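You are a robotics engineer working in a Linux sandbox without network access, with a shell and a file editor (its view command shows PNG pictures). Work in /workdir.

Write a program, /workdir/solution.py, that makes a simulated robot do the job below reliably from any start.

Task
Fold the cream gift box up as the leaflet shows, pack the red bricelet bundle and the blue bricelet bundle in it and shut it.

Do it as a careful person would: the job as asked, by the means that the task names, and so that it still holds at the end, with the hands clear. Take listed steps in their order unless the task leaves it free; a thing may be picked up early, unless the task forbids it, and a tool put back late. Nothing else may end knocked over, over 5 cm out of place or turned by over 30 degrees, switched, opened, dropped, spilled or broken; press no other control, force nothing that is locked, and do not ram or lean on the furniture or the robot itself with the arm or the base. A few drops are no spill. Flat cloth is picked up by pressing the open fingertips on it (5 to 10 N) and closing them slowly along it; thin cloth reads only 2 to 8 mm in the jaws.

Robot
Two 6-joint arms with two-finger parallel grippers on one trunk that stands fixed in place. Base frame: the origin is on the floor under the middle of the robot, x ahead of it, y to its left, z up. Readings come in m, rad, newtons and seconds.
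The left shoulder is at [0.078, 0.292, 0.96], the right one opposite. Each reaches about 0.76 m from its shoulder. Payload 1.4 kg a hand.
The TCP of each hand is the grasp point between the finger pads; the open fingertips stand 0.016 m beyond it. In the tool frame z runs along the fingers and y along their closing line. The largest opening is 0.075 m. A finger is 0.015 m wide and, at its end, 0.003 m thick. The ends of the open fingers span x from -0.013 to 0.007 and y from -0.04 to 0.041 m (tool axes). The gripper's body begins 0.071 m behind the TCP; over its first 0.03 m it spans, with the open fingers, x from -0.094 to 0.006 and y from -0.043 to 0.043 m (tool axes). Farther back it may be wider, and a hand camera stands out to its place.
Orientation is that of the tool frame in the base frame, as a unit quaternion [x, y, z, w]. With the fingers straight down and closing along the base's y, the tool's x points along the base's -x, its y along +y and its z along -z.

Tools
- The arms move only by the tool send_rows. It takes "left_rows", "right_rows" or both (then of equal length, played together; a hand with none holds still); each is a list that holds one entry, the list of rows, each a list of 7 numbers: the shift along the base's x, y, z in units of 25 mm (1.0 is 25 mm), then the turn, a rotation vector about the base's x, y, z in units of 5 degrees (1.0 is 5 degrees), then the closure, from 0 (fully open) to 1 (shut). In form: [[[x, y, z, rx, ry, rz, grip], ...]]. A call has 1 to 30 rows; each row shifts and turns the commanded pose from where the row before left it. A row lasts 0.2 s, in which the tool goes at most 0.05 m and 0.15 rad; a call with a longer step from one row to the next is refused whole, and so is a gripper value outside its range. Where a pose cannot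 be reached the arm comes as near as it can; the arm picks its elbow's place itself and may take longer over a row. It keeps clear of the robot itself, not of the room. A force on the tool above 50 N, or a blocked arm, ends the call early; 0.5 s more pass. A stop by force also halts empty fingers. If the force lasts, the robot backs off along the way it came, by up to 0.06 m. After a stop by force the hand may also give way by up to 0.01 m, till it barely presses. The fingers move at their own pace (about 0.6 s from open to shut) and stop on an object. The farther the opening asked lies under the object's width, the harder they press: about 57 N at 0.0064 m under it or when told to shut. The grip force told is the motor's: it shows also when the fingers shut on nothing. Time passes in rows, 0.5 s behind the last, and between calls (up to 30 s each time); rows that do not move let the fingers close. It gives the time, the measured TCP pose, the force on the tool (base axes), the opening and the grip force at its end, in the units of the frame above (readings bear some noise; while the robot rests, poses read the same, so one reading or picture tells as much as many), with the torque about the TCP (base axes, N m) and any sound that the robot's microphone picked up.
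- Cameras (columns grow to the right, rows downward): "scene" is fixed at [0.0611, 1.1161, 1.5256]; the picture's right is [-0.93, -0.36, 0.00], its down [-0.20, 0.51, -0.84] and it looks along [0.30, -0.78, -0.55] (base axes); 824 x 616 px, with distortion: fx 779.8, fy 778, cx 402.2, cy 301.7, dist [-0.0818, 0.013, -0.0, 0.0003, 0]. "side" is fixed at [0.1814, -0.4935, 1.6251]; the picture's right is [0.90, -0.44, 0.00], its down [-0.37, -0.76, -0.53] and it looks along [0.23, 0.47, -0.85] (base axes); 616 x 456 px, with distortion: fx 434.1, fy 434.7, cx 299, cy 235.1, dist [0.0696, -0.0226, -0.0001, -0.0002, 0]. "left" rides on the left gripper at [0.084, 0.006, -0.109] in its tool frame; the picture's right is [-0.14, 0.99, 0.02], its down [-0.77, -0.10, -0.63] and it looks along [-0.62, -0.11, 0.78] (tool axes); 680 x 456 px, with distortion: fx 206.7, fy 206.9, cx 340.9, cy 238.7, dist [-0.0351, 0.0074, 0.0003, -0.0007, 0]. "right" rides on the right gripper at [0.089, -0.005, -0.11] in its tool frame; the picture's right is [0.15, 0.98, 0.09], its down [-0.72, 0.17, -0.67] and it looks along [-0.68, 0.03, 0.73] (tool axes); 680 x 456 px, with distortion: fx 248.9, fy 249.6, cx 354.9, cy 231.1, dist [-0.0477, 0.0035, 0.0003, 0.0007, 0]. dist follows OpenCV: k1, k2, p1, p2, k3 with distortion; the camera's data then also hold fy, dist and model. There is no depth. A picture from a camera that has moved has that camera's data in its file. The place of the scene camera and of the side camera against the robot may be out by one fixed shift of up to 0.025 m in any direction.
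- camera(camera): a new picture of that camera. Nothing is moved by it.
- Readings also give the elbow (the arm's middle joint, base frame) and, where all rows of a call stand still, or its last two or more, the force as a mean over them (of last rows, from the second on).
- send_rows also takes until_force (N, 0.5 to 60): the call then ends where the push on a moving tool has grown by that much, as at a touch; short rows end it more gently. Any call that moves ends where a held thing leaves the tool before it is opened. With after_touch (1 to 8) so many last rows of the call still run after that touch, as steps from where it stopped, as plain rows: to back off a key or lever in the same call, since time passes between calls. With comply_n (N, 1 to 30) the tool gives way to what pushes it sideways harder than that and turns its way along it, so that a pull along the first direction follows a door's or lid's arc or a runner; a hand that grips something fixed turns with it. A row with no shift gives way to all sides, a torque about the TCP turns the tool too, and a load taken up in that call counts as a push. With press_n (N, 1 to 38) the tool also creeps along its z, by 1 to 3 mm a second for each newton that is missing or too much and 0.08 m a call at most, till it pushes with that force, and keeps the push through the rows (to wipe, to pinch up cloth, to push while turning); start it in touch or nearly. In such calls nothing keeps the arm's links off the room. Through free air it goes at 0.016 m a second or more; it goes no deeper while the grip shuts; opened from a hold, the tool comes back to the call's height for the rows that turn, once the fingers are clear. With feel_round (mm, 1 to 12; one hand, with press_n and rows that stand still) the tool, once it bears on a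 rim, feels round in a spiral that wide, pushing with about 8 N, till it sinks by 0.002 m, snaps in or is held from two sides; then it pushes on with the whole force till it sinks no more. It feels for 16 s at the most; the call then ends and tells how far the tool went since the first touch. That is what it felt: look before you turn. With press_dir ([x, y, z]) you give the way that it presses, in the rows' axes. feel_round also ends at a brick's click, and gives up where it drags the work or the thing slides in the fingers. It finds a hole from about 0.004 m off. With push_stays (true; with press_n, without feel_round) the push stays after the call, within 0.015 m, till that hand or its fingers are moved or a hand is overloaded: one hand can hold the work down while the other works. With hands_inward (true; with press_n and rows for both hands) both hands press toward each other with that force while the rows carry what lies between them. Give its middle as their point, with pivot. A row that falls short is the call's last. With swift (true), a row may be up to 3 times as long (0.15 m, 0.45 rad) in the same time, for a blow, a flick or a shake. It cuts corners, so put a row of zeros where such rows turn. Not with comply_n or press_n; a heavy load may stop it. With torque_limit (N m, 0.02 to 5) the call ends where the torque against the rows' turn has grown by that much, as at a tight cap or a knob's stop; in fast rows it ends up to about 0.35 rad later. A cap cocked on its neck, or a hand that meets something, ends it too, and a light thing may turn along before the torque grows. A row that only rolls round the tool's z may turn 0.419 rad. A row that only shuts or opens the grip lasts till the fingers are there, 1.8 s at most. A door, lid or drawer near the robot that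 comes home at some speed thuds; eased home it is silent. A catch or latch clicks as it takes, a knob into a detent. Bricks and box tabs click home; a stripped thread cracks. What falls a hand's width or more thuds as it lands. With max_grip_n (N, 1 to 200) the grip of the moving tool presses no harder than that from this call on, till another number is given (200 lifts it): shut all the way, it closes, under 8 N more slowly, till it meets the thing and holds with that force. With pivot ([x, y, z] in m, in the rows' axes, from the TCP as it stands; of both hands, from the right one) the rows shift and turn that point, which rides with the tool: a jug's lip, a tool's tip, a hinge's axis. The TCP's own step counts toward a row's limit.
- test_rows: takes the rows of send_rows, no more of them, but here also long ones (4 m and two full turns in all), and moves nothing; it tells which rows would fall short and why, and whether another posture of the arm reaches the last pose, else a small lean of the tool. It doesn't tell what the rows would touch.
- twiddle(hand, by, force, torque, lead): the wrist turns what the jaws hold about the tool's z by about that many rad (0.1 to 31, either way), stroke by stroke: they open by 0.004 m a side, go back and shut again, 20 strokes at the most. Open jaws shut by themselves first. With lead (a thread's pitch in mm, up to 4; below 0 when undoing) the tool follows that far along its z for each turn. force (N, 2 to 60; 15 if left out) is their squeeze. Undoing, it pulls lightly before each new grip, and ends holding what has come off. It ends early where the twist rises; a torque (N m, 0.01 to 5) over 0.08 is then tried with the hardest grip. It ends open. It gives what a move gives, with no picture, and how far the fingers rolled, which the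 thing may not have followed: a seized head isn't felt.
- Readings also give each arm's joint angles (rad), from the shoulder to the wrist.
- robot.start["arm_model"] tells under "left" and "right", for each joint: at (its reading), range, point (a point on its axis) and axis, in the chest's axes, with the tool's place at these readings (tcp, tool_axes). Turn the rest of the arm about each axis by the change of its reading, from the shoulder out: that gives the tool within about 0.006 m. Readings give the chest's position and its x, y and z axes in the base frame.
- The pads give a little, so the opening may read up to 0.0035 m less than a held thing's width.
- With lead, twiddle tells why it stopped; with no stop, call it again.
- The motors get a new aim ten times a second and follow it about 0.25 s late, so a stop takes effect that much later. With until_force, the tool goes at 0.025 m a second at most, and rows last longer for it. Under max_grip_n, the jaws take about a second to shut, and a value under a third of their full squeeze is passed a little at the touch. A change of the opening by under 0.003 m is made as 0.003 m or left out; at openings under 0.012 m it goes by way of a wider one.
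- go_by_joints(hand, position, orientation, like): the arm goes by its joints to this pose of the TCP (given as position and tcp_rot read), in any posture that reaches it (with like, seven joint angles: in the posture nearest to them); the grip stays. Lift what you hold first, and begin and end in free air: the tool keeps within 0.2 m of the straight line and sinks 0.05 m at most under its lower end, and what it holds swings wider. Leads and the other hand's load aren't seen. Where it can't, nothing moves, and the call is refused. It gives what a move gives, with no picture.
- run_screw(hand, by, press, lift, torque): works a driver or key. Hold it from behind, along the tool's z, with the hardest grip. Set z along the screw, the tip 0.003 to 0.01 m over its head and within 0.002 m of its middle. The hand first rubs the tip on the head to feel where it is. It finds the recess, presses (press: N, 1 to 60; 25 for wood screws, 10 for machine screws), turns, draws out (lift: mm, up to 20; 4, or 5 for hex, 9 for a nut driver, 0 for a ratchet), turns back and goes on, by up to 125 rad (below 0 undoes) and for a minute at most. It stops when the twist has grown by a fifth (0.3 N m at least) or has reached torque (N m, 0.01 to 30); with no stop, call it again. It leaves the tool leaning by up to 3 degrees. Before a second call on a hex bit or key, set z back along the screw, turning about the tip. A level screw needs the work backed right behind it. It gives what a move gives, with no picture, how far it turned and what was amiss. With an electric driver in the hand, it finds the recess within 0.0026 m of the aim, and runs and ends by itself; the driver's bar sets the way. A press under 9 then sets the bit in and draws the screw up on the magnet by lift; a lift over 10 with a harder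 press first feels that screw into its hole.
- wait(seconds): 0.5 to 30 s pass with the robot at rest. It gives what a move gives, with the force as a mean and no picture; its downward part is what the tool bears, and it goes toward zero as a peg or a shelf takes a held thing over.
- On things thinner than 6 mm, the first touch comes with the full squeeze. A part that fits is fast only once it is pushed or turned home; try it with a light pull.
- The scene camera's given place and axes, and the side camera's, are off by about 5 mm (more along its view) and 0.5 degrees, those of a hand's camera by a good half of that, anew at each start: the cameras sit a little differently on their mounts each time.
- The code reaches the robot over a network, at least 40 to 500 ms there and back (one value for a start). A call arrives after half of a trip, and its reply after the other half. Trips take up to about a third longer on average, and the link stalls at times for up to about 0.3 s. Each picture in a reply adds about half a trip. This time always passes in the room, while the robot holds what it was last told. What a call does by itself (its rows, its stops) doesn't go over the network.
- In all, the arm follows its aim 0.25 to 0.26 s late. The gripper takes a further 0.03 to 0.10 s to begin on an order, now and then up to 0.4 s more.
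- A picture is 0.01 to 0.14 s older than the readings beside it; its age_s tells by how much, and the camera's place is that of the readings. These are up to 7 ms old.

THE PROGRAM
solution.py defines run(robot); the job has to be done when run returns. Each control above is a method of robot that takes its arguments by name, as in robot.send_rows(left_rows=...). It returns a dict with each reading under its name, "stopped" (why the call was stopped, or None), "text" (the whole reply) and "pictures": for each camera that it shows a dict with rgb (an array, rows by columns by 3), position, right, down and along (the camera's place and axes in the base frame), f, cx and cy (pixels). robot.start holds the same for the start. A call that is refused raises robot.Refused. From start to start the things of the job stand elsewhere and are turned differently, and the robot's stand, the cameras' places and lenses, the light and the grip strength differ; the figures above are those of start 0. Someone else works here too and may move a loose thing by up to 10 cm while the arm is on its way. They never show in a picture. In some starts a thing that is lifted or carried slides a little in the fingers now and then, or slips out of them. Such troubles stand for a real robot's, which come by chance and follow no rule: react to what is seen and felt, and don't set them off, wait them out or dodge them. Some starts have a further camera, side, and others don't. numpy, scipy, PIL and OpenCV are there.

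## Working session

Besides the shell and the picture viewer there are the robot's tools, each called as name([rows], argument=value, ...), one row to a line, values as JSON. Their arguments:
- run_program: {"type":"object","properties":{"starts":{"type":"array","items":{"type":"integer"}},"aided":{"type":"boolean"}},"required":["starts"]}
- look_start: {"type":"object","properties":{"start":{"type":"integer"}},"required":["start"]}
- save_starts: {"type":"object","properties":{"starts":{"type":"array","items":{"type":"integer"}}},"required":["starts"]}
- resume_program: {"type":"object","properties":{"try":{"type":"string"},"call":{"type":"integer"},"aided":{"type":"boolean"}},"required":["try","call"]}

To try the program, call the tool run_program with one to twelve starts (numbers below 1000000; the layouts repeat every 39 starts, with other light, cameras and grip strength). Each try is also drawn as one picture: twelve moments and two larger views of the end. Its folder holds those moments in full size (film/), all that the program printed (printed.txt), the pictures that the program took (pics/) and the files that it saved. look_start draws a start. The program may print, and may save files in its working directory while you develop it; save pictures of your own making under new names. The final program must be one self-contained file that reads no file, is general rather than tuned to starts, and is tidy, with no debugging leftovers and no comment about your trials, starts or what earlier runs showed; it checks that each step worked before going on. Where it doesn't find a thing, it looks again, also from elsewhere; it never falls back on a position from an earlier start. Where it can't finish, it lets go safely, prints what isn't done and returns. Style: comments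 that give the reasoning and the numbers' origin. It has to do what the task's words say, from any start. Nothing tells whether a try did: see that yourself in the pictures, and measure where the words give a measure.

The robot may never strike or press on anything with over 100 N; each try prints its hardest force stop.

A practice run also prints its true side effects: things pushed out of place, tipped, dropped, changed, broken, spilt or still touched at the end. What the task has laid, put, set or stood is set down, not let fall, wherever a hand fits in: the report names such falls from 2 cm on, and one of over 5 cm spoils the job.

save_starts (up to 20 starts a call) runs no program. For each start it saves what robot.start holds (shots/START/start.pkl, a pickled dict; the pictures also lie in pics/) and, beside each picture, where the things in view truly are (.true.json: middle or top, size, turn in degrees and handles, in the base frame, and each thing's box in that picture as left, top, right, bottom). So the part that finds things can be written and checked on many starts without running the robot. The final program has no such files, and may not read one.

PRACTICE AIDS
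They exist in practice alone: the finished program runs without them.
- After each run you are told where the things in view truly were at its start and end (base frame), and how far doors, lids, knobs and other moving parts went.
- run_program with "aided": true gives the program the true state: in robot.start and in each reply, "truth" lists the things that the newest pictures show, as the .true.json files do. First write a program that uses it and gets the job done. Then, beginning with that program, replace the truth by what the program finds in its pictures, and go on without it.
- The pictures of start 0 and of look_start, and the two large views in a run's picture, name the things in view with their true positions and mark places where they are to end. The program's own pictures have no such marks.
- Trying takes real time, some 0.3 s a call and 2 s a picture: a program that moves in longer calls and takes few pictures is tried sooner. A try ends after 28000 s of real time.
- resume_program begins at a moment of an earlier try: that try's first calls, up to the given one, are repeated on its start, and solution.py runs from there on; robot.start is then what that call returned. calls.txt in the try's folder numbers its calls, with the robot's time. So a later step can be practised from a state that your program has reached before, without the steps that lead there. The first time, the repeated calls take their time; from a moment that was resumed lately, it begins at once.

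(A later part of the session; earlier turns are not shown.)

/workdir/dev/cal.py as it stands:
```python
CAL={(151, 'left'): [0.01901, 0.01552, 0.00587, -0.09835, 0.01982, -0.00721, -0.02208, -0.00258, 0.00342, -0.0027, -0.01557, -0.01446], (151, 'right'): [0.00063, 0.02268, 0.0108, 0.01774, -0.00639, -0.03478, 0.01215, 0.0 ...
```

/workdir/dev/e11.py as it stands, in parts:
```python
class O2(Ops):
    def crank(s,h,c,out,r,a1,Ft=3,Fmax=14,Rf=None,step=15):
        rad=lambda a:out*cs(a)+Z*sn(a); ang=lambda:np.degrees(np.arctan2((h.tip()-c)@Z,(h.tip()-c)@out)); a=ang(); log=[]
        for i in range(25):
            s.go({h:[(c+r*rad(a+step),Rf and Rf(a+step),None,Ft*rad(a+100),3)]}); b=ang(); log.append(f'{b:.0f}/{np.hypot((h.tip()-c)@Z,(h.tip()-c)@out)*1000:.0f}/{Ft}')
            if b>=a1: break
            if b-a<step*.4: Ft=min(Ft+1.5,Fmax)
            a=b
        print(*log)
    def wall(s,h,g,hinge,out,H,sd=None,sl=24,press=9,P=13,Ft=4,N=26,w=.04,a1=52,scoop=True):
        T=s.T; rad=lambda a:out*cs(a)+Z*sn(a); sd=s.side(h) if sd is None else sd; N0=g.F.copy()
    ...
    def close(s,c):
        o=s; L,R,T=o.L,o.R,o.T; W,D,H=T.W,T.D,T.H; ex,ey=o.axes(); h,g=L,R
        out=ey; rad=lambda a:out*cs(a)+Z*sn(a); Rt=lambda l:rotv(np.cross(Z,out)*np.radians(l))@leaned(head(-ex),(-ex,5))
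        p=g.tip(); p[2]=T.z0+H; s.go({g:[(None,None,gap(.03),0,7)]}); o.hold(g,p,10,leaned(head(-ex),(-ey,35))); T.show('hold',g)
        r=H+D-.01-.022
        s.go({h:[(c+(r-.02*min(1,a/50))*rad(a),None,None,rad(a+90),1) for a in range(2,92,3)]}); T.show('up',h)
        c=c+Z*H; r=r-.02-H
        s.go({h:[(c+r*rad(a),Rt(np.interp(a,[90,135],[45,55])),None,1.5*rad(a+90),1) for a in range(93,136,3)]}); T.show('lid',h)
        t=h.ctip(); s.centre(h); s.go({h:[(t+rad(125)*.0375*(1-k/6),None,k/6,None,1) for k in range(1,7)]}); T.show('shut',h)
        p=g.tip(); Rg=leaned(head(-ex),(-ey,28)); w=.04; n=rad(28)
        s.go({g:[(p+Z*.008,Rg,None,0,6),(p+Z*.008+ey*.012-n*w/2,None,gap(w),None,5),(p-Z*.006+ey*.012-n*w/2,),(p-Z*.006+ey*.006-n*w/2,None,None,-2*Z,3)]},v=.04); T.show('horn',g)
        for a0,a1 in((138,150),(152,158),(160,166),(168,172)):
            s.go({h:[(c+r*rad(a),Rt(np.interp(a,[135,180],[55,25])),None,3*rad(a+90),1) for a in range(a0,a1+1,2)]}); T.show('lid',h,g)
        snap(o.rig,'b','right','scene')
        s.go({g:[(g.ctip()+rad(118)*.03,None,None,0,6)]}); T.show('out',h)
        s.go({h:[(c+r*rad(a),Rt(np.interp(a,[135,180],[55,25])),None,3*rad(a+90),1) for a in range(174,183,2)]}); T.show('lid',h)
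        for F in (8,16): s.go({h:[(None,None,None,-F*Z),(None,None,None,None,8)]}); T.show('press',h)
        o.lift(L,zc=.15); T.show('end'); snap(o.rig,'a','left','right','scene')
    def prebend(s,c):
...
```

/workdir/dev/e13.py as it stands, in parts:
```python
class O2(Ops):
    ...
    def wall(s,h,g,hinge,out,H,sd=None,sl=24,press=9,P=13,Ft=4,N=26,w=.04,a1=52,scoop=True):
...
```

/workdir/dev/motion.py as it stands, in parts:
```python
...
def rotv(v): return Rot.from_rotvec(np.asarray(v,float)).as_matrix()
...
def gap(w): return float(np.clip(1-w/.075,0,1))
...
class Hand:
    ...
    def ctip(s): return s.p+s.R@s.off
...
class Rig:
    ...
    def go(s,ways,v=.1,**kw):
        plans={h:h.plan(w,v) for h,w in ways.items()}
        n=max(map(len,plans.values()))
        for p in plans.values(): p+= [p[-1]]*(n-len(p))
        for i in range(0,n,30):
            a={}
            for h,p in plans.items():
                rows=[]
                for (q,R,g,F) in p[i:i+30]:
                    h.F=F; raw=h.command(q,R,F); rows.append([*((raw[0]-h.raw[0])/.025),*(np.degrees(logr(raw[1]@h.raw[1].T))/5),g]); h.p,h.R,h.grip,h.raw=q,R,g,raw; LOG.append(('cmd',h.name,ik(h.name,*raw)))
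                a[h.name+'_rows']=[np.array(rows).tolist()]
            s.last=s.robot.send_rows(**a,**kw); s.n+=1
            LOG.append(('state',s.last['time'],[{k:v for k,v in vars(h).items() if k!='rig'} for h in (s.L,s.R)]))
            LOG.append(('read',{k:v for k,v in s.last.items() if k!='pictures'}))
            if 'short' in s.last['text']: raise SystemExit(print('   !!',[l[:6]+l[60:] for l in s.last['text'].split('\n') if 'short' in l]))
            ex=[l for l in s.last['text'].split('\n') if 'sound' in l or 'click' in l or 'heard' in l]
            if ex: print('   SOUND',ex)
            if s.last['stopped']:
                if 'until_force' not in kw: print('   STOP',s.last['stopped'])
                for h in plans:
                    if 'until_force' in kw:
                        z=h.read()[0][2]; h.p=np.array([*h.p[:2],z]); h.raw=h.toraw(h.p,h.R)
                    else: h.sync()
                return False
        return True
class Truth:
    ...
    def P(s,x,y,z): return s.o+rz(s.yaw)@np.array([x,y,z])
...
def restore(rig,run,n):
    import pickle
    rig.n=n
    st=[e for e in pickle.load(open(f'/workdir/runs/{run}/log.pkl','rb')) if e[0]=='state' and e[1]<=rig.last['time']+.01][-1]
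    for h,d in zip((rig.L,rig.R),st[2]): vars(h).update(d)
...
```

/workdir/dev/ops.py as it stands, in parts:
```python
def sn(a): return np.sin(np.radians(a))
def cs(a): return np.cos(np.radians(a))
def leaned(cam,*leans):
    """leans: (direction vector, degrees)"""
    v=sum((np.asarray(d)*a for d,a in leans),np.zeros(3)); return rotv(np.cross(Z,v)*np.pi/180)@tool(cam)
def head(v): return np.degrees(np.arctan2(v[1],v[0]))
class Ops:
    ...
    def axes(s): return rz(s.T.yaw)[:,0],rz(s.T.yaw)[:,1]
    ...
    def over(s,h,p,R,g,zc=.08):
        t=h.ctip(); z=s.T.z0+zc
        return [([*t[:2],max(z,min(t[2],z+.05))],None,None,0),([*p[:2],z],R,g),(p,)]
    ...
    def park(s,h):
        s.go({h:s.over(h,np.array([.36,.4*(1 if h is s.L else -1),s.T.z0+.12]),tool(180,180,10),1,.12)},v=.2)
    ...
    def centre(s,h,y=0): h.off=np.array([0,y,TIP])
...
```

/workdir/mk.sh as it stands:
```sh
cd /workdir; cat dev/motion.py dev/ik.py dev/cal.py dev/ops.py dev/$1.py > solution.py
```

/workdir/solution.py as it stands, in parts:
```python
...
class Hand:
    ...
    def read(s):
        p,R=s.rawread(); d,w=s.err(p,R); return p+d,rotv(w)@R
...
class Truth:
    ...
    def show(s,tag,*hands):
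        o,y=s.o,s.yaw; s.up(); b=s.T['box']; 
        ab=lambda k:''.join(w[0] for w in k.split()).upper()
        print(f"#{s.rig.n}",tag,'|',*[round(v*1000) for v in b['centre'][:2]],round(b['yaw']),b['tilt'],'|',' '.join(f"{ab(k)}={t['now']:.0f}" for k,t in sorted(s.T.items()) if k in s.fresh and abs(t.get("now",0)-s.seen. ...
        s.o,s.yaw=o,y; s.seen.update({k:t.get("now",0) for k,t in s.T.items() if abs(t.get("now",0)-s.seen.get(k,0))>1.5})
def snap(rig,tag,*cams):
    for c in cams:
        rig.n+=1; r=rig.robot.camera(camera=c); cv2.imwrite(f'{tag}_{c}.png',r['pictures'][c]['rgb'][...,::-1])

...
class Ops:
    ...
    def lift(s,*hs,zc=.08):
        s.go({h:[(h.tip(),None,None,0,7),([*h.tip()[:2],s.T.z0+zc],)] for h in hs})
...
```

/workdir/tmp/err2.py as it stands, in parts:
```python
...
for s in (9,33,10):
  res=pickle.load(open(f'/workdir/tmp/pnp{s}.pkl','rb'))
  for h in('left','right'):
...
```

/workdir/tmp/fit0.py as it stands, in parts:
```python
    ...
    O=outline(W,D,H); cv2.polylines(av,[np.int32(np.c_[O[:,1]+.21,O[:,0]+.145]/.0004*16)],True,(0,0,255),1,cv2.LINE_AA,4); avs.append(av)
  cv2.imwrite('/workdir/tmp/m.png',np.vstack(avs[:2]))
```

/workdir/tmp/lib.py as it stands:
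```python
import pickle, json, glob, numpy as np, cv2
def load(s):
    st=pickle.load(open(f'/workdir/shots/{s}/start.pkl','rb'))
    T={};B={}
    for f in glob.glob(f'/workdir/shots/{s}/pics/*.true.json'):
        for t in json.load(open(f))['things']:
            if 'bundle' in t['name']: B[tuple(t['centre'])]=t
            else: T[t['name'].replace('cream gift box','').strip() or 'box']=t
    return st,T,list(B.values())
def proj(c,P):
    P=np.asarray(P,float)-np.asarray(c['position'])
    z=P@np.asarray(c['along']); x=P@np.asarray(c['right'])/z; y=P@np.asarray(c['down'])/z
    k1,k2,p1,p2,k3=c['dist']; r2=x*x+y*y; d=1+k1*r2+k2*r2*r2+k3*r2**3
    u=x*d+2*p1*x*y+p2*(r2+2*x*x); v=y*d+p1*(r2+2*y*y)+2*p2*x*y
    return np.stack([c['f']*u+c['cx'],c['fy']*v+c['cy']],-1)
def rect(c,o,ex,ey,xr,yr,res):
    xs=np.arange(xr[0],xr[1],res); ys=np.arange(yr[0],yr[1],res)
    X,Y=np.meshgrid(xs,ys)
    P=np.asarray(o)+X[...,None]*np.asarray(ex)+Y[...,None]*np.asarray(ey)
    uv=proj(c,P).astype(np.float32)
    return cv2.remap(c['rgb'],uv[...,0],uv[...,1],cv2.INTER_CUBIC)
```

resume_program(try="060_start9", call=194, aided=true)

```text
start 9: the program ran to its end; ended at 587 s after 6 calls; force stops 0; side effects: gift box lid is still touched; picture: runs/062_start9/film.png
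truly, at the start (base frame, m): cream gift box middle [0.405, -0.016, 0.738], turned 6.0 degrees; bricelet bundle middle [0.553, -0.382, 0.749], turned -113.0 degrees; cream gift box inside top [0.405, -0.015, 0.739], turned 6.0 degrees; bricelet bundle middle [0.401, 0.48, 0.749], turned -152.0 degrees; cream gift box lid middle [0.384, 0.196, 0.738], turned to 0.0 degrees (shut 90.0, open 0.0); cream gift box left lid wing middle [0.293, 0.191, 0.738], turned to 0.0 degrees (shut 90.0, open 0.0); cream gift box back wall middle [0.394, 0.093, 0.738], turned to -0.0 degrees (shut 90.0, open 0.0); cream gift box left back ear middle [0.294, 0.082, 0.738], turned to 0.0 degrees (shut 90.0, open 0.0); cream gift box lid flap middle [0.375, 0.296, 0.738], turned to 0.0 degrees (shut 90.0, open 0.0); cream gift box right lid wing middle [0.475, 0.209, 0.738], turned to 0.0 degrees (shut 90.0, open 0.0); cream gift box right back ear middle [0.495, 0.102, 0.738], turned to 0.0 degrees (shut 90.0, open 0.0); cream gift box left side middle [0.304, -0.026, 0.738], turned to -0.0 degrees (shut 90.0, open 0.0); cream gift box right side middle [0.506, -0.007, 0.738], turned to -0.0 degrees (shut 90.0, open 0.0); cream gift box front wall middle [0.416, -0.125, 0.738], turned to -0.0 degrees (shut 90.0, open 0.0); cream gift box left front ear middle [0.315, -0.134, 0.738], turned to -0.0 degrees (shut 90.0, open 0.0); cream gift box inner wall middle [0.421, -0.182, 0.738], turned to -0.0 degrees (shut 90.0, open 0.0)
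truly, at the end (base frame, m): cream gift box middle [0.516, -0.128, 0.738], turned 35.0 degrees; bricelet bundle middle [0.553, -0.382, 0.749], turned -113.0 degrees; cream gift box inside top [0.515, -0.126, 0.739], turned 35.0 degrees; bricelet bundle middle [0.401, 0.48, 0.749], turned -152.0 degrees; cream gift box lid middle [0.474, -0.068, 0.861], turned to 36.9 degrees (shut 90.0, open 0.0); cream gift box left lid wing middle [0.417, -0.129, 0.858], turned to 59.1 degrees (shut 90.0, open 0.0); cream gift box back wall middle [0.464, -0.053, 0.762], turned to 72.6 degrees (shut 90.0, open 0.0); cream gift box right lid wing middle [0.549, -0.039, 0.858], turned to 70.2 degrees (shut 90.0, open 0.0); cream gift box right back ear middle [0.509, -0.034, 0.764], turned to 88.4 degrees (shut 90.0, open 0.0); cream gift box left back ear middle [0.432, -0.09, 0.763], turned to 93.7 degrees (shut 90.0, open 0.0); cream gift box lid flap middle [0.5, -0.105, 0.925], turned to 97.5 degrees (shut 90.0, open 0.0); cream gift box left side middle [0.454, -0.171, 0.763], turned to 90.1 degrees (shut 90.0, open 0.0); cream gift box right side middle [0.579, -0.084, 0.763], turned to 88.8 degrees (shut 90.0, open 0.0); cream gift box wall top middle [0.562, -0.194, 0.789], turned to 80.6 degrees (shut 90.0, open 0.0); cream gift box inner wall middle [0.56, -0.191, 0.765], turned to 98.5 degrees (shut 90.0, open 0.0); cream gift box front wall middle [0.564, -0.197, 0.763], turned to 89.5 degrees (shut 90.0, open 0.0)
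truly, parts that move: cream gift box lid turns from 90 (shut) to 0 (open) degrees: 0 at the start, 0 to 36.9 on the way, 36.9 at the end; cream gift box left lid wing turns from 90 (shut) to 0 (open) degrees: 0 at the start, 0 to 59.4 on the way, 59.1 at the end; cream gift box back wall turns from 90 (shut) to 0 (open) degrees: -0 at the start, -0 to 90 on the way, 72.6 at the end; cream gift box left back ear turns from 90 (shut) to 0 (open) degrees: 0 at the start, 0 to 93.9 on the way, 93.7 at the end; cream gift box lid flap turns from 90 (shut) to 0 (open) degrees: 0 at the start, 0 to 97.5 on the way, 97.5 at the end; cream gift box right lid wing turns from 90 (shut) to 0 (open) degrees: 0 at the start, 0 to 70.2 on the way, 70.2 at the end; cream gift box right back ear turns from 90 (shut) to 0 (open) degrees: 0 at the start, 0 to 89.6 on the way, 88.4 at the end; cream gift box left side turns from 90 (shut) to 0 (open) degrees: -0 at the start, -0 to 90.1 on the way, 90.1 at the end
#195 at | 431 -38 38 0 | BW=89 FW=90 IW=98 LBE=94 LLW=59 LS=90 L=32 LF=98 RBE=90 RLW=66 RS=89 WT=81 | l 102,8,129 F-5,5,-1 w62/0 r -104,5,128 F5,2,0 w62/0
#196 squeeze 2 | 473 -88 43 0 | BW=78 L=28 RLW=70 | l 77,67,127 F4,-5,0 w62/0 r -69,77,129 F-3,0,1 w62/0
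#197 squeeze -21 | 492 -107 36 0 | BW=72 L=26 | l 40,101,123 F1,3,-1 w62/0 r -61,97,131 F-9,-1,-1 w62/0
#198 sweep | 497 -113 36 0 | BW=76 L=29 | l 36,98,109 F-2,10,-1 w62/0 r -57,89,114 F-2,0,3 w62/0
#199 sweep | 505 -124 35 0 |  | l 32,105,92 F-2,9,1 w62/0 r -59,93,95 F-3,2,5 w62/0
#200 sweep | 516 -128 35 0 | BW=73 L=37 | l 30,106,78 F-2,8,0 w62/0 r -61,98,81 F-3,0,5 w62/0
```

```bash
cd /workdir
python3 - <<'EOF'
s=open('/workdir/runs/057_start9/solution.py').read()
s=s[s.index('class O2'):]
s=s.replace("s.crank(h,c,out,r,135 if press else 130)","s.crank(h,c,out,r,135 if press else 112,step=15 if press else 8)")
s=s.replace("(-ey,28)); w=.04; n=rad(28)","(-ey,22)); w=.05; n=rad(22)")
s=s.replace("p-Z*.006+ey*.006-n*w/2","p-Z*.006+ey*.005-n*w/2").replace("rad(118)*.03","rad(112)*.04")
s=s.replace("o.lift(L,zc=.15); T.show('end'); snap(o.rig,'a','left','right','scene')","o.lift(L,zc=.1); T.show('end'); o.rig.last=o.rig.robot.wait(seconds=20); T.show('wait')")
s=s.replace("        print(*log)\n","")
s=s.replace("for F in (8,16)","for F in (8,)")
open('/workdir/dev/e11.py','w').write(s)
EOF
sh mk.sh e11
```

```text
(no output)
```

resume_program(try="055_start9", call=120, aided=true)

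```text
start 9: the program ran to its end; ended at 556 s after 71 calls; force stops 0; side effects: gift box lid is still touched; picture: runs/063_start9/film.png
truly, at the start (base frame, m): cream gift box middle [0.405, -0.016, 0.738], turned 6.0 degrees; bricelet bundle middle [0.553, -0.382, 0.749], turned -113.0 degrees; cream gift box inside top [0.405, -0.015, 0.739], turned 6.0 degrees; bricelet bundle middle [0.401, 0.48, 0.749], turned -152.0 degrees; cream gift box lid middle [0.384, 0.196, 0.738], turned to 0.0 degrees (shut 90.0, open 0.0); cream gift box left lid wing middle [0.293, 0.191, 0.738], turned to 0.0 degrees (shut 90.0, open 0.0); cream gift box back wall middle [0.394, 0.093, 0.738], turned to -0.0 degrees (shut 90.0, open 0.0); cream gift box left back ear middle [0.294, 0.082, 0.738], turned to 0.0 degrees (shut 90.0, open 0.0); cream gift box lid flap middle [0.375, 0.296, 0.738], turned to 0.0 degrees (shut 90.0, open 0.0); cream gift box right lid wing middle [0.475, 0.209, 0.738], turned to 0.0 degrees (shut 90.0, open 0.0); cream gift box right back ear middle [0.495, 0.102, 0.738], turned to 0.0 degrees (shut 90.0, open 0.0); cream gift box left side middle [0.304, -0.026, 0.738], turned to -0.0 degrees (shut 90.0, open 0.0); cream gift box right side middle [0.506, -0.007, 0.738], turned to -0.0 degrees (shut 90.0, open 0.0); cream gift box front wall middle [0.416, -0.125, 0.738], turned to -0.0 degrees (shut 90.0, open 0.0); cream gift box left front ear middle [0.315, -0.134, 0.738], turned to -0.0 degrees (shut 90.0, open 0.0); cream gift box inner wall middle [0.421, -0.182, 0.738], turned to -0.0 degrees (shut 90.0, open 0.0)
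truly, at the end (base frame, m): cream gift box middle [0.388, -0.077, 0.738], turned 10.0 degrees; bricelet bundle middle [0.553, -0.382, 0.749], turned -113.0 degrees; cream gift box inside top [0.388, -0.075, 0.739], turned 10.0 degrees; bricelet bundle middle [0.401, 0.48, 0.749], turned -152.0 degrees; cream gift box lid flap middle [0.401, -0.15, 0.86], turned to -15.1 degrees (shut 90.0, open 0.0); cream gift box lid middle [0.386, -0.062, 0.818], turned to 72.9 degrees (shut 90.0, open 0.0); cream gift box wall top middle [0.402, -0.156, 0.789], turned to 83.6 degrees (shut 90.0, open 0.0); cream gift box front wall middle [0.402, -0.159, 0.763], turned to 89.5 degrees (shut 90.0, open 0.0); cream gift box inner wall middle [0.401, -0.152, 0.764], turned to 95.5 degrees (shut 90.0, open 0.0); cream gift box left lid wing middle [0.32, -0.084, 0.801], turned to 98.5 degrees (shut 90.0, open 0.0); cream gift box right lid wing middle [0.455, -0.061, 0.801], turned to 99.0 degrees (shut 90.0, open 0.0); cream gift box left side middle [0.313, -0.089, 0.763], turned to 89.7 degrees (shut 90.0, open 0.0); cream gift box right side middle [0.463, -0.064, 0.763], turned to 89.6 degrees (shut 90.0, open 0.0); cream gift box left back ear middle [0.328, -0.005, 0.763], turned to 89.4 degrees (shut 90.0, open 0.0); cream gift box back wall middle [0.374, 0.008, 0.763], turned to 85.3 degrees (shut 90.0, open 0.0); cream gift box right back ear middle [0.421, 0.011, 0.763], turned to 89.3 degrees (shut 90.0, open 0.0)
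truly, parts that move: cream gift box lid turns from 90 (shut) to 0 (open) degrees: 0 at the start, -1.8 to 94.4 on the way, 72.9 at the end; cream gift box left lid wing turns from 90 (shut) to 0 (open) degrees: 0 at the start, 0 to 172 on the way, 98.5 at the end; cream gift box back wall turns from 90 (shut) to 0 (open) degrees: -0 at the start, -0 to 90.5 on the way, 85.3 at the end; cream gift box left back ear turns from 90 (shut) to 0 (open) degrees: 0 at the start, 0 to 94.1 on the way, 89.4 at the end; cream gift box lid flap turns from 90 (shut) to 0 (open) degrees: 0 at the start, -65.8 to 119.2 on the way, -15.1 at the end; cream gift box right lid wing turns from 90 (shut) to 0 (open) degrees: 0 at the start, 0 to 172 on the way, 99 at the end; cream gift box right back ear turns from 90 (shut) to 0 (open) degrees: 0 at the start, 0 to 89.3 on the way, 89.3 at the end; cream gift box left side turns from 90 (shut) to 0 (open) degrees: -0 at the start, -0 to 89.7 on the way, 89.7 at the end
#131   press | 387 -72 7 9 | BW=9 FW=90 IW=99 LBE=94 LS=90 LF=119 RBE=88 RS=89 WT=80 | l 4,277,22 F-1,3,3 w40/1
#132   rel | 387 -72 7 9 | LF=67 |
#140   up 1.02 | 388 -73 7 9 | LLW=47 | l -99,232,30 F-14,2,1 w41/5
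#148   press | 388 -73 7 9 | LLW=172 | l -42,229,4 F-6,0,5 w40/1
#149   rel | 388 -73 7 9 | LLW=99 |
#157   up 1.05 | 389 -71 7 8 | RLW=37 | l 96,236,20 F14,0,1 w41/5
#165   press | 389 -71 7 8 | RLW=172 | l 35,235,3 F3,1,12 w40/0
#166   rel | 389 -71 7 8 | RLW=100 |
#173 ready | 388 -80 7 0 | L=-2 LF=66 |
#176 hold | 388 -80 7 0 |  | r -7,-81,48 F-2,1,12 w0/41
#177 up | 388 -80 7 0 | BW=85 L=8 | l -7,81,167 F-3,4,1 w75/0
#178 lid | 388 -80 7 0 | BW=90 L=46 | l -7,-3,131 F1,1,3 w75/0
#179 shut | 388 -80 7 0 |  | l -9,-5,133 F0,-2,2 w0/45
#180 horn | 388 -83 7 0 |  | r -7,-96,31 F-1,2,1 w50/0
#181 lid | 391 -92 7 0 | L=52 LF=67 | l -9,-9,119 F-4,8,5 w0/45 r -8,-93,30 F1,-1,3 w50/0
#182 lid | 393 -98 8 0 | IW=96 LF=69 WT=83 | l -9,-9,119 F-5,14,11 w0/46 r -10,-91,29 F-1,-4,2 w49/0
#183 lid | 394 -100 8 0 |  | l -10,-9,118 F-6,17,14 w0/46 r -10,-91,29 F0,-5,1 w49/0
#184 lid | 394 -100 8 0 |  | l -10,-10,118 F-5,18,18 w0/46 r -10,-92,29 F0,-6,2 w49/0
#187 out | 391 -95 9 0 | BW=87 LBE=89 L=82 LF=-48 | l -10,-24,71 F0,0,4 w0/44
#188 lid | 391 -90 9 0 | L=92 LF=-64 | l -11,-27,50 F-3,3,5 w0/45
#189 press | 391 -88 9 0 | L=94 LF=-66 | l -11,-27,44 F0,2,9 w0/45
#190 end | 388 -77 10 0 | L=73 LF=-15 |
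#190 wait | 388 -77 10 0 |  |
```

```bash
cd /workdir
cat > dev/e11.py <<'EOF'
def main(robot):
    s=o=Ops(robot); L,R,T=o.L,o.R,o.T; W,D,H=T.W,T.D,T.H; restore(o.rig,'063_start9',179); ex,ey=o.axes(); h,g=L,R
    rad=lambda a:ey*cs(a)+Z*sn(a); Rt=lambda l:rotv(np.cross(Z,ey)*np.radians(l))@leaned(head(-ex),(-ex,8))
    c=T.P(-.008,D/2,H); r=D-.01-.042; Ll=D-.01; w=.06; dep=.025
    s.go({h:[(c+r*rad(a),None,None,1.5*rad(a+90),1) for a in range(138,146,2)]}); T.show('lid',h)
    tip=lambda a,out,up=0:c+(Ll+out)*rad(a)+(dep-up)*rad(a+90)
    s.go({g:[(g.tip(),None,None,0,5),(g.tip()-ey*.04+Z*.02,)]}); s.centre(g,-np.sign(Rt(0)[:,1]@ey)*w/2)
    s.go({g:[(tip(145,.08,.03),),(tip(145,.06,.03),Rt(5),gap(w)),(tip(145,.025,.015),),(tip(148,.025),)]}); T.show('straddle',h,g); snap(o.rig,'a','right')
    b=T.P(-.008,D/2+.005,H-.018)
    s.go({h:[(h.ctip()+rad(45)*.03,None,None,0),(b+ey*.03+Z*.05,Rt(25)),(b+ey*.025,),(b,None,None,-ey*2)]}); T.show('back',h,g)
    for out,F in((.008,1),(-.008,2),(-.008,4),(-.008,6)):
        s.go({g:[(tip(149,out),None,None,-F*rad(149),4)],h:[(None,None,None,-ey*max(2,F*.85),4)]}); T.show('push',h,g)
        if (g.tip()-h.tip()-(tip(149,0)-b))@rad(149)<-.004: break
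    for A in(range(151,162,2),range(163,171,2)):
        s.go({g:[(tip(a,-.008),Rt(154-a),None,-F*rad(a)+rad(a+90),1) for a in A]}); T.show('sweep',h,g)
    s.go({g:[(tip(169,.025),None,None,0,6),(tip(177,.025),Rt(-25)),(tip(181,.025),None,None,-5*Z,4),(None,None,None,None,10)],h:[(None,None,None,-ey*1,6)]},v=.04); T.show('down',h,g)
    s.go({h:[(b+ey*.02,None,None,0),(b+ey*.05+Z*.12,)]}); T.show('L off',g); o.lift(R,zc=.12); T.show('end'); o.rig.last=robot.wait(seconds=20); T.show('wait')
EOF
sh mk.sh e11
```

```text
(no output)
```

resume_program(try="063_start9", call=179, aided=true)

```text
start 9: the program ran to its end; ended at 565 s after 13 calls; force stops 0; side effects: none; picture: runs/064_start9/film.png
truly, at the start (base frame, m): cream gift box middle [0.405, -0.016, 0.738], turned 6.0 degrees; bricelet bundle middle [0.553, -0.382, 0.749], turned -113.0 degrees; cream gift box inside top [0.405, -0.015, 0.739], turned 6.0 degrees; bricelet bundle middle [0.401, 0.48, 0.749], turned -152.0 degrees; cream gift box lid middle [0.384, 0.196, 0.738], turned to 0.0 degrees (shut 90.0, open 0.0); cream gift box left lid wing middle [0.293, 0.191, 0.738], turned to 0.0 degrees (shut 90.0, open 0.0); cream gift box back wall middle [0.394, 0.093, 0.738], turned to -0.0 degrees (shut 90.0, open 0.0); cream gift box left back ear middle [0.294, 0.082, 0.738], turned to 0.0 degrees (shut 90.0, open 0.0); cream gift box lid flap middle [0.375, 0.296, 0.738], turned to 0.0 degrees (shut 90.0, open 0.0); cream gift box right lid wing middle [0.475, 0.209, 0.738], turned to 0.0 degrees (shut 90.0, open 0.0); cream gift box right back ear middle [0.495, 0.102, 0.738], turned to 0.0 degrees (shut 90.0, open 0.0); cream gift box left side middle [0.304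, -0.026, 0.738], turned to -0.0 degrees (shut 90.0, open 0.0); cream gift box right side middle [0.506, -0.007, 0.738], turned to -0.0 degrees (shut 90.0, open 0.0); cream gift box front wall middle [0.416, -0.125, 0.738], turned to -0.0 degrees (shut 90.0, open 0.0); cream gift box left front ear middle [0.315, -0.134, 0.738], turned to -0.0 degrees (shut 90.0, open 0.0); cream gift box inner wall middle [0.421, -0.182, 0.738], turned to -0.0 degrees (shut 90.0, open 0.0)
truly, at the end (base frame, m): cream gift box middle [0.391, -0.097, 0.738], turned 9.0 degrees; bricelet bundle middle [0.553, -0.382, 0.749], turned -113.0 degrees; bricelet bundle middle [0.401, 0.48, 0.749], turned -152.0 degrees; cream gift box lid flap middle [0.402, -0.166, 0.808], turned to 92.0 degrees (shut 90.0, open 0.0); cream gift box wall top middle [0.403, -0.177, 0.789], turned to 80.6 degrees (shut 90.0, open 0.0); cream gift box lid middle [0.389, -0.087, 0.808], turned to 79.2 degrees (shut 90.0, open 0.0); cream gift box inner wall middle [0.403, -0.173, 0.765], turned to 98.5 degrees (shut 90.0, open 0.0); cream gift box left lid wing middle [0.323, -0.105, 0.79], turned to 98.5 degrees (shut 90.0, open 0.0); cream gift box front wall middle [0.404, -0.18, 0.763], turned to 89.5 degrees (shut 90.0, open 0.0); cream gift box left front ear middle [0.356, -0.184, 0.763], turned to 89.6 degrees (shut 90.0, open 0.0); cream gift box right lid wing middle [0.458, -0.084, 0.79], turned to 99.3 degrees (shut 90.0, open 0.0); cream gift box left side middle [0.316, -0.109, 0.763], turned to 89.7 degrees (shut 90.0, open 0.0); cream gift box right side middle [0.466, -0.085, 0.763], turned to 88.8 degrees (shut 90.0, open 0.0); cream gift box back wall middle [0.378, -0.013, 0.763], turned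 to 86.2 degrees (shut 90.0, open 0.0); cream gift box left back ear middle [0.331, -0.025, 0.763], turned to 89.7 degrees (shut 90.0, open 0.0); cream gift box right back ear middle [0.426, -0.01, 0.764], turned to 89.3 degrees (shut 90.0, open 0.0)
truly, parts that move: cream gift box lid turns from 90 (shut) to 0 (open) degrees: 0 at the start, -1.8 to 81.3 on the way, 79.2 at the end; cream gift box left lid wing turns from 90 (shut) to 0 (open) degrees: 0 at the start, 0 to 172 on the way, 98.5 at the end; cream gift box back wall turns from 90 (shut) to 0 (open) degrees: -0 at the start, -0 to 90.5 on the way, 86.2 at the end; cream gift box left back ear turns from 90 (shut) to 0 (open) degrees: 0 at the start, 0 to 94.1 on the way, 89.7 at the end; cream gift box lid flap turns from 90 (shut) to 0 (open) degrees: 0 at the start, 0 to 119.2 on the way, 92 at the end; cream gift box right lid wing turns from 90 (shut) to 0 (open) degrees: 0 at the start, 0 to 172 on the way, 99.3 at the end; cream gift box right back ear turns from 90 (shut) to 0 (open) degrees: 0 at the start, 0 to 90 on the way, 89.3 at the end; cream gift box left side turns from 90 (shut) to 0 (open) degrees: -0 at the start, -0 to 89.7 on the way, 89.7 at the end
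#180 lid | 388 -80 7 0 | BW=90 FW=90 IW=99 LBE=94 LFE=90 LLW=98 LS=90 L=54 LF=66 RLW=99 RS=89 WT=80 | l -9,-11,116 F-3,4,2 w0/45
#182 straddle | 388 -81 7 0 | L=56 | l -9,-10,116 F-2,3,1 w0/45 r -7,-83,127 F0,1,3 w60/0
#184 back | 389 -86 8 0 | RBE=90 | l -6,86,38 F-4,4,1 w0/45 r -9,-78,127 F0,1,3 w60/0
#185 push | 389 -86 8 0 | L=58 LF=76 | l -6,86,38 F-4,4,1 w0/45 r -10,-66,114 F-4,-4,2 w60/0
#186 push | 390 -85 8 0 | LF=107 | l -7,85,38 F-4,4,1 w0/45 r -9,-53,107 F-6,-5,2 w61/1
#187 sweep | 390 -85 8 0 | L=72 | l -7,86,37 F-3,5,1 w0/45 r -10,-63,76 F2,1,1 w60/1
#188 sweep | 390 -85 8 0 | BW=89 L=80 | l -7,86,37 F-3,5,2 w0/46 r -11,-65,54 F0,-1,3 w60/1
#189 down | 391 -98 9 0 | BW=86 LBE=90 LF=93 | l -4,100,36 F-3,2,1 w0/46 r -11,-76,49 F-3,-3,23 w60/0
#190 L off | 391 -98 9 0 |  | r -11,-76,49 F-3,-3,24 w60/0
#191 end | 391 -97 9 0 |  |
#191 wait | 391 -97 9 0 |  |
```

```bash
cd /workdir && cp dev/e11.py dev/e14.py
cat > dev/e11.py <<'EOF'
def main(robot):
    s=o=Ops(robot); L,R,T=o.L,o.R,o.T; W,D,H=T.W,T.D,T.H; restore(o.rig,'064_start9',191); ex,ey=o.axes(); h,g=L,R
    o.park(R); p=T.P(0,-D/2+.035,H+.003)
    s.go({h:s.over(h,p+Z*.035,leaned(head(-ex),(ey,20)),1,.13)})
    s.go({h:[(p,),(None,None,None,None,10)]},v=.03); T.show('press',h); s.go({h:[(p+Z*.05,)]},v=.03); T.show('off')
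    s.go({h:[(p,),(p-ey*.005,None,None,-6*Z-2*ey),(None,None,None,None,15)]},v=.03); T.show('press',h); s.go({h:[(p,None,None,0),(p+Z*.05,)]},v=.03); T.show('off')
    o.park(L); o.rig.last=robot.wait(seconds=30); T.show('wait'); o.rig.last=robot.wait(seconds=30); T.show('wait'); snap(o.rig,'a','scene')
EOF
sh mk.sh e11
```

```text
(no output)
```

resume_program(try="064_start9", call=191, aided=true)

```text
start 9: the program ran to its end; ended at 631 s after 10 calls; force stops 0; side effects: none; picture: runs/065_start9/film.png
truly, at the start (base frame, m): cream gift box middle [0.405, -0.016, 0.738], turned 6.0 degrees; bricelet bundle middle [0.553, -0.382, 0.749], turned -113.0 degrees; cream gift box inside top [0.405, -0.015, 0.739], turned 6.0 degrees; bricelet bundle middle [0.401, 0.48, 0.749], turned -152.0 degrees; cream gift box lid middle [0.384, 0.196, 0.738], turned to 0.0 degrees (shut 90.0, open 0.0); cream gift box left lid wing middle [0.293, 0.191, 0.738], turned to 0.0 degrees (shut 90.0, open 0.0); cream gift box back wall middle [0.394, 0.093, 0.738], turned to -0.0 degrees (shut 90.0, open 0.0); cream gift box left back ear middle [0.294, 0.082, 0.738], turned to 0.0 degrees (shut 90.0, open 0.0); cream gift box lid flap middle [0.375, 0.296, 0.738], turned to 0.0 degrees (shut 90.0, open 0.0); cream gift box right lid wing middle [0.475, 0.209, 0.738], turned to 0.0 degrees (shut 90.0, open 0.0); cream gift box right back ear middle [0.495, 0.102, 0.738], turned to 0.0 degrees (shut 90.0, open 0.0); cream gift box left side middle [0.304, -0.026, 0.738], turned to -0.0 degrees (shut 90.0, open 0.0); cream gift box right side middle [0.506, -0.007, 0.738], turned to -0.0 degrees (shut 90.0, open 0.0); cream gift box front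 wall middle [0.416, -0.125, 0.738], turned to -0.0 degrees (shut 90.0, open 0.0); cream gift box left front ear middle [0.315, -0.134, 0.738], turned to -0.0 degrees (shut 90.0, open 0.0); cream gift box inner wall middle [0.421, -0.182, 0.738], turned to -0.0 degrees (shut 90.0, open 0.0)
truly, at the end (base frame, m): cream gift box middle [0.393, -0.098, 0.738], turned 9.0 degrees; bricelet bundle middle [0.553, -0.382, 0.749], turned -113.0 degrees; bricelet bundle middle [0.401, 0.48, 0.749], turned -152.0 degrees; cream gift box wall top middle [0.406, -0.178, 0.789], turned to 80.6 degrees (shut 90.0, open 0.0); cream gift box front wall middle [0.407, -0.181, 0.763], turned to 89.5 degrees (shut 90.0, open 0.0); cream gift box inner wall middle [0.406, -0.174, 0.765], turned to 98.4 degrees (shut 90.0, open 0.0); cream gift box lid flap middle [0.405, -0.17, 0.761], turned to 85.5 degrees (shut 90.0, open 0.0); cream gift box left side middle [0.318, -0.11, 0.763], turned to 89.6 degrees (shut 90.0, open 0.0); cream gift box left lid wing middle [0.325, -0.105, 0.766], turned to 98.4 degrees (shut 90.0, open 0.0); cream gift box lid middle [0.392, -0.091, 0.785], turned to 94.3 degrees (shut 90.0, open 0.0); cream gift box right side middle [0.468, -0.085, 0.763], turned to 89.6 degrees (shut 90.0, open 0.0); cream gift box left back ear middle [0.333, -0.026, 0.763], turned to 89.6 degrees (shut 90.0, open 0.0); cream gift box back wall middle [0.379, -0.014, 0.763], turned to 88.1 degrees (shut 90.0, open 0.0); leaflet middle [0.719, 0.275, 0.869], turned -79.0 degrees; lid middle [0.614, 0.764, 0.838], turned -87.0 degrees
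truly, parts that move: cream gift box lid turns from 90 (shut) to 0 (open) degrees: 0 at the start, 0 to 94.3 on the way, 94.3 at the end; cream gift box left lid wing turns from 90 (shut) to 0 (open) degrees: 0 at the start, 0 to 98.5 on the way, 98.4 at the end; cream gift box back wall turns from 90 (shut) to 0 (open) degrees: -0 at the start, -0 to 90.5 on the way, 88.1 at the end; cream gift box left back ear turns from 90 (shut) to 0 (open) degrees: 0 at the start, 0 to 94 on the way, 89.6 at the end; cream gift box lid flap turns from 90 (shut) to 0 (open) degrees: 0 at the start, 0 to 106.8 on the way, 85.5 at the end; cream gift box right lid wing turns from 90 (shut) to 0 (open) degrees: 0 at the start, 0 to 99.3 on the way, 98.8 at the end; cream gift box right back ear turns from 90 (shut) to 0 (open) degrees: 0 at the start, 0 to 90.1 on the way, 89.5 at the end; cream gift box left side turns from 90 (shut) to 0 (open) degrees: -0 at the start, -0 to 89.7 on the way, 89.6 at the end
#194 press | 392 -97 9 0 | BW=88 FW=90 IW=98 LBE=89 LLW=98 LS=90 L=92 LF=88 RBE=90 RLW=99 RS=89 WT=81 | l -1,-53,57 F1,-1,2 w0/45
#195 off | 392 -97 9 0 |  |
#196 press | 394 -98 10 0 | BW=90 | l -3,-53,48 F2,-1,3 w0/45
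#197 off | 393 -98 9 0 | BW=88 L=94 LF=86 |
#198 wait | 393 -98 9 0 |  |
#198 wait | 393 -98 9 0 |  |
```

```bash
cd /workdir
python3 - <<'EOF'
import sys; sys.path.insert(0,'/workdir/tmp')
from lib import *
ims=[]
for s in range(39):
    st,T,B=load(s); c=st['pictures']['scene']; b=T['box']
    o=np.array(T['back wall']['centre'] if 'back wall' in T else b['centre'])
    im=rect(c,o,[0,-1,0],[-1,0,0],(-.36,.36),(-.24,.24),.004).copy(); cv2.putText(im,str(s),(2,12),0,.45,(0,255,255),1); ims.append(im)
ims.append(ims[0]*0)
cv2.imwrite('/workdir/tmp/m.png',np.vstack([np.hstack(ims[i:i+8]) for i in range(0,40,8)])[...,::-1])
EOF
cat tmp/fit0.py tmp/err2.py
```

```text
import sys; sys.path.insert(0,'/workdir/tmp')
from lib import *
from scipy.optimize import least_squares
from scipy.ndimage import map_coordinates
exec(open('/workdir/dev/motion.py').read()); exec(open('/workdir/dev/ik.py').read())
def outline(W,D,H):
    w,d,H=W*500,D*500,H*1000
    f=-(d+H+6.8+H-2); fe=-(d-3.2+.72*w); be=d-3.2+H+6; l0=d+H; l1=l0+2*d-10; wx=w-4.4; wh=H-8.5
    half=[(.34*w,f),(.35*w,f-3),(.75*w,f-3),(.76*w,f),(w-4.5,f),(w-2,-(d+H+6.8)),(w-2,-(d+H)),(w+4,-(d+H)),(w+4,fe),(w+H-13,fe),(w+H-2,fe+20),(w+H-2,-d+2),(w+H,-d+2),(w+H,d-2),(w+H-2,d-2),(w+H-2,be-20),(w+H-13,be),(w+4,be),(wx,l0),(wx+.5*wh,l0+17),(wx+wh,l0+H),(wx+wh,l1-21),(wx,l1-7),(wx,l1),(wx-3,l1),(wx-16,l1+H-9)]
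    P=np.array(half+[(-x,y) for x,y in half[::-1]])/1000
    return P
def samples(P,step=.006):
    pts=[];nr=[]
    for a,b in zip(P,np.roll(P,-1,0)):
        L=np.linalg.norm(b-a)
        if L<.012: continue
        n=max(1,int((L-.006)/step)); t=(b-a)/L
        for s in (np.arange(n)+.5)/n*(L-.006)+.003: pts.append(a+t*s); nr.append([t[1],-t[0]])
    return np.c_[pts,np.full(len(pts),.002)],np.c_[nr,np.zeros(len(nr))]
def moved(c,x):
    R=rotv(x[3:6]); d=dict(c); d['position']=c['position']+x[:3]
    for k in('right','down','along'): d[k]=R@c[k]
    return d
def match(c,g,P,N,rng):
    uv=proj(c,P); Tn=np.cross(N,Z); t=proj(c,P+Tn*1e-3)-uv; n=np.c_[t[:,1],-t[:,0]]; n/=np.linalg.norm(n,axis=1)[:,None]
    n*=np.sign(((proj(c,P+N*1e-3)-uv)*n).sum(1))[:,None]
    s=np.arange(-rng-3,rng+3.01,.5); q=uv[:,None]+s[None,:,None]*n[:,None]
    h,w=g.shape; v=P-c['position']; ok=(v@c['along']>.42*np.linalg.norm(v,axis=1))&(uv[:,0]>4)&(uv[:,0]<w-5)&(uv[:,1]>4)&(uv[:,1]<h-5)
    I=map_coordinates(g,[q[...,1],q[...,0]],order=1,mode='nearest')
    G=I[:,4:-8]-I[:,8:-4]; ss=s[6:-6]; G=np.nan_to_num(G,nan=0)
    k=(G*np.exp(-.5*(ss/rng)**2)).argmax(1); k=np.clip(k,1,len(ss)-2); i=np.arange(len(P))
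    a,b,d=G[i,k-1],G[i,k],G[i,k+1]; off=ss[k]+.25*np.clip((a-d)/np.minimum(a-2*b+d,-1e-6),-2,2)
    ok&=(b>25)&np.isfinite(I[i,k])&np.isfinite(I[i,k+12])
    return ok,uv+off[:,None]*n,n
def gray(c):
    rgb=c['rgb'].astype(np.float32); g=rgb[...,1].copy()
    b=cv2.blur(rgb,(5,5)); m=((b.max(2)-b.min(2))<.2*b.max(2))&(b.max(2)<110)
    g[cv2.dilate(m.astype(np.uint8),np.ones((5,5)))>0]=np.nan
    return g
def pnp(c,P,N):
    g=gray(c); x=np.zeros(6)
    for rng in (25,20,12,6,4,3):
        ok,q,n=match(moved(c,x),g,P,N,rng)
        f=lambda x:np.r_[((proj(moved(c,x),P[ok])-q[ok])*n[ok]).sum(1),x[:3]/.01*(1 if rng<10 else 8),x[3:]/.05]
        r=least_squares(f,x,loss='cauchy',f_scale=rng/5,x_scale=[.001]*3+[.005]*3); x=r.x
    res=r.fun[:-6]
    return x,(abs(res)<1).sum(),ok.sum(),np.sqrt(np.diag(np.linalg.pinv(r.jac.T@r.jac)))
def truthpose(tr):
    T={t['name'].replace('cream gift box','').strip() or 'box':t for t in tr}
    b=T['box']; c=np.array(b['centre'][:2]); v=np.array(T['lid flap']['centre'][:2])-c
    H=np.linalg.norm(np.array(T['lid']['pivot'][:2])-c)-b['size'][1]/2
    return np.array([*c,b['foot_top_z'][0]]),np.degrees(np.arctan2(v[1],v[0]))-90,b['size'][0],b['size'][1],H
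if __name__=='__main__':
  np.set_printoptions(precision=1,suppress=True,linewidth=200); avs=[]
  for s in (9,33,10):
    d=pickle.load(open(f'/workdir/runs/006_start{s}/data.pkl','rb'))
    o,yaw,W,D,H=truthpose([t for e in d for t in e[2]['truth']]); print(s,o,yaw,W,D,H)
    P,N=samples(outline(W,D,H)); P=P@rz(yaw).T+o; N=N@rz(yaw).T; res=[]; ims=[]
    for cam,c,r in d:
        c['rgb']=cv2.imdecode(c['rgb'],1); x,n,m,sd=pnp(c,P,N); res.append((cam,{k:v for k,v in c.items() if k!='rgb'},r,x,n,m,sd))
        if cam in('left','right') and n>.7*m:
            cc=moved(c,x); cc['rgb']=gray(c)+1; im=rect(cc,o+Z*.002,rz(yaw)[:,1],rz(yaw)[:,0],(-.21,.36),(-.145,.145),.0004); im[im==0]=np.nan; ims.append(im)
    print([f'{r[4]}/{r[5]}' for r in res])
    pickle.dump(res,open(f'/workdir/tmp/pnp{s}.pkl','wb'))
    av=cv2.cvtColor(np.nan_to_num(np.nanmedian(ims,0)).clip(0,255).astype(np.uint8),cv2.COLOR_GRAY2BGR); cv2.imwrite(f'/workdir/tmp/av{s}.png',av)
    O=outline(W,D,H); cv2.polylines(av,[np.int32(np.c_[O[:,1]+.21,O[:,0]+.145]/.0004*16)],True,(0,0,255),1,cv2.LINE_AA,4); avs.append(av)
  cv2.imwrite('/workdir/tmp/m.png',np.vstack(avs[:2]))
from err import *
k=np.r_[[1000]*3,[57.3]*3]; w=np.r_[[1000]*3,[250]*3]
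SS=[]
for s in (9,33,10):
  res=pickle.load(open(f'/workdir/tmp/pnp{s}.pkl','rb'))
  for h in('left','right'):
    S=[];qp=None
    for cam,c,r,x,n,m,sd in res:
        q=np.delete(r[h+'_joint angles'],2); dq=q-qp if qp is not None else q*0; qp=q
        if cam!=h or n<75 or n<.8*m: continue
        p=np.array(r[h+'_position']); R=Rot.from_quat(r[h+'_tcp_rot']).as_matrix()
        tip=p+R[:,2]*TIP; dt=x[:3]+(rotv(x[3:])-np.eye(3))@(tip-c['position'])
        P,A=chain(h,q); J=np.r_[np.cross(A,tip-P).T,A.T]; Jt=np.r_[np.cross(A,p-P).T,A.T]
        sg=1 if h=='right' else -1
        S.append(dict(e=np.r_[dt,x[3:]],J=J,R=R,g=grav(P,A),q=q,dq=dq*[sg,1,1,1,-sg,sg],tau=Jt.T@np.r_[r[h+'_wrist_force'],r[h+'_wrist_torque']],tip=tip))
    SS.append(S)
F=dict(off=lambda e:e['J'],he=lambda e:np.kron(np.eye(2),e['R']),t=lambda e:np.eye(6)[:,:3],r=lambda e:np.eye(6)[:,3:],g=lambda e:(e['J']*e['g'])[:,1:5],sg=lambda e:(e['J']*np.tanh(e['g']/.05))[:,3:5],dq=lambda e:e['J']*np.tanh(e['dq']/.03),tau=lambda e:e['J']*e['tau'],q=lambda e:e['J']*(e['q']-[0,.7,1.5,.9,1.57,0]))
def run(keys,show=False):
    rr=[];dof=0
    for S in SS:
        M=np.vstack([np.hstack([F[f](e) for f in keys])*w[:,None] for e in S]); y=np.concatenate([e['e']*w for e in S]); n=M.shape[1]
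        a=np.linalg.lstsq(np.vstack([M,np.eye(n)*10]),np.r_[y,np.zeros(n)],rcond=None)[0]; rr.append((y-M@a).reshape(-1,6)/w*np.sqrt(len(y)/(len(y)-n)))
        if show: print('    ',np.degrees(a))
    print(keys,np.vstack(rr).std(0)*k)
if __name__=='__main__':
  for keys in ('t r','t r he','off he','off t he','off t r he','off t he g','off t he sg','off t he dq','off t he tau','off t he q','t r he g','t r he dq','off t he g dq','off t he g sg dq','off t he g sg dq q'): run(keys.split())
```

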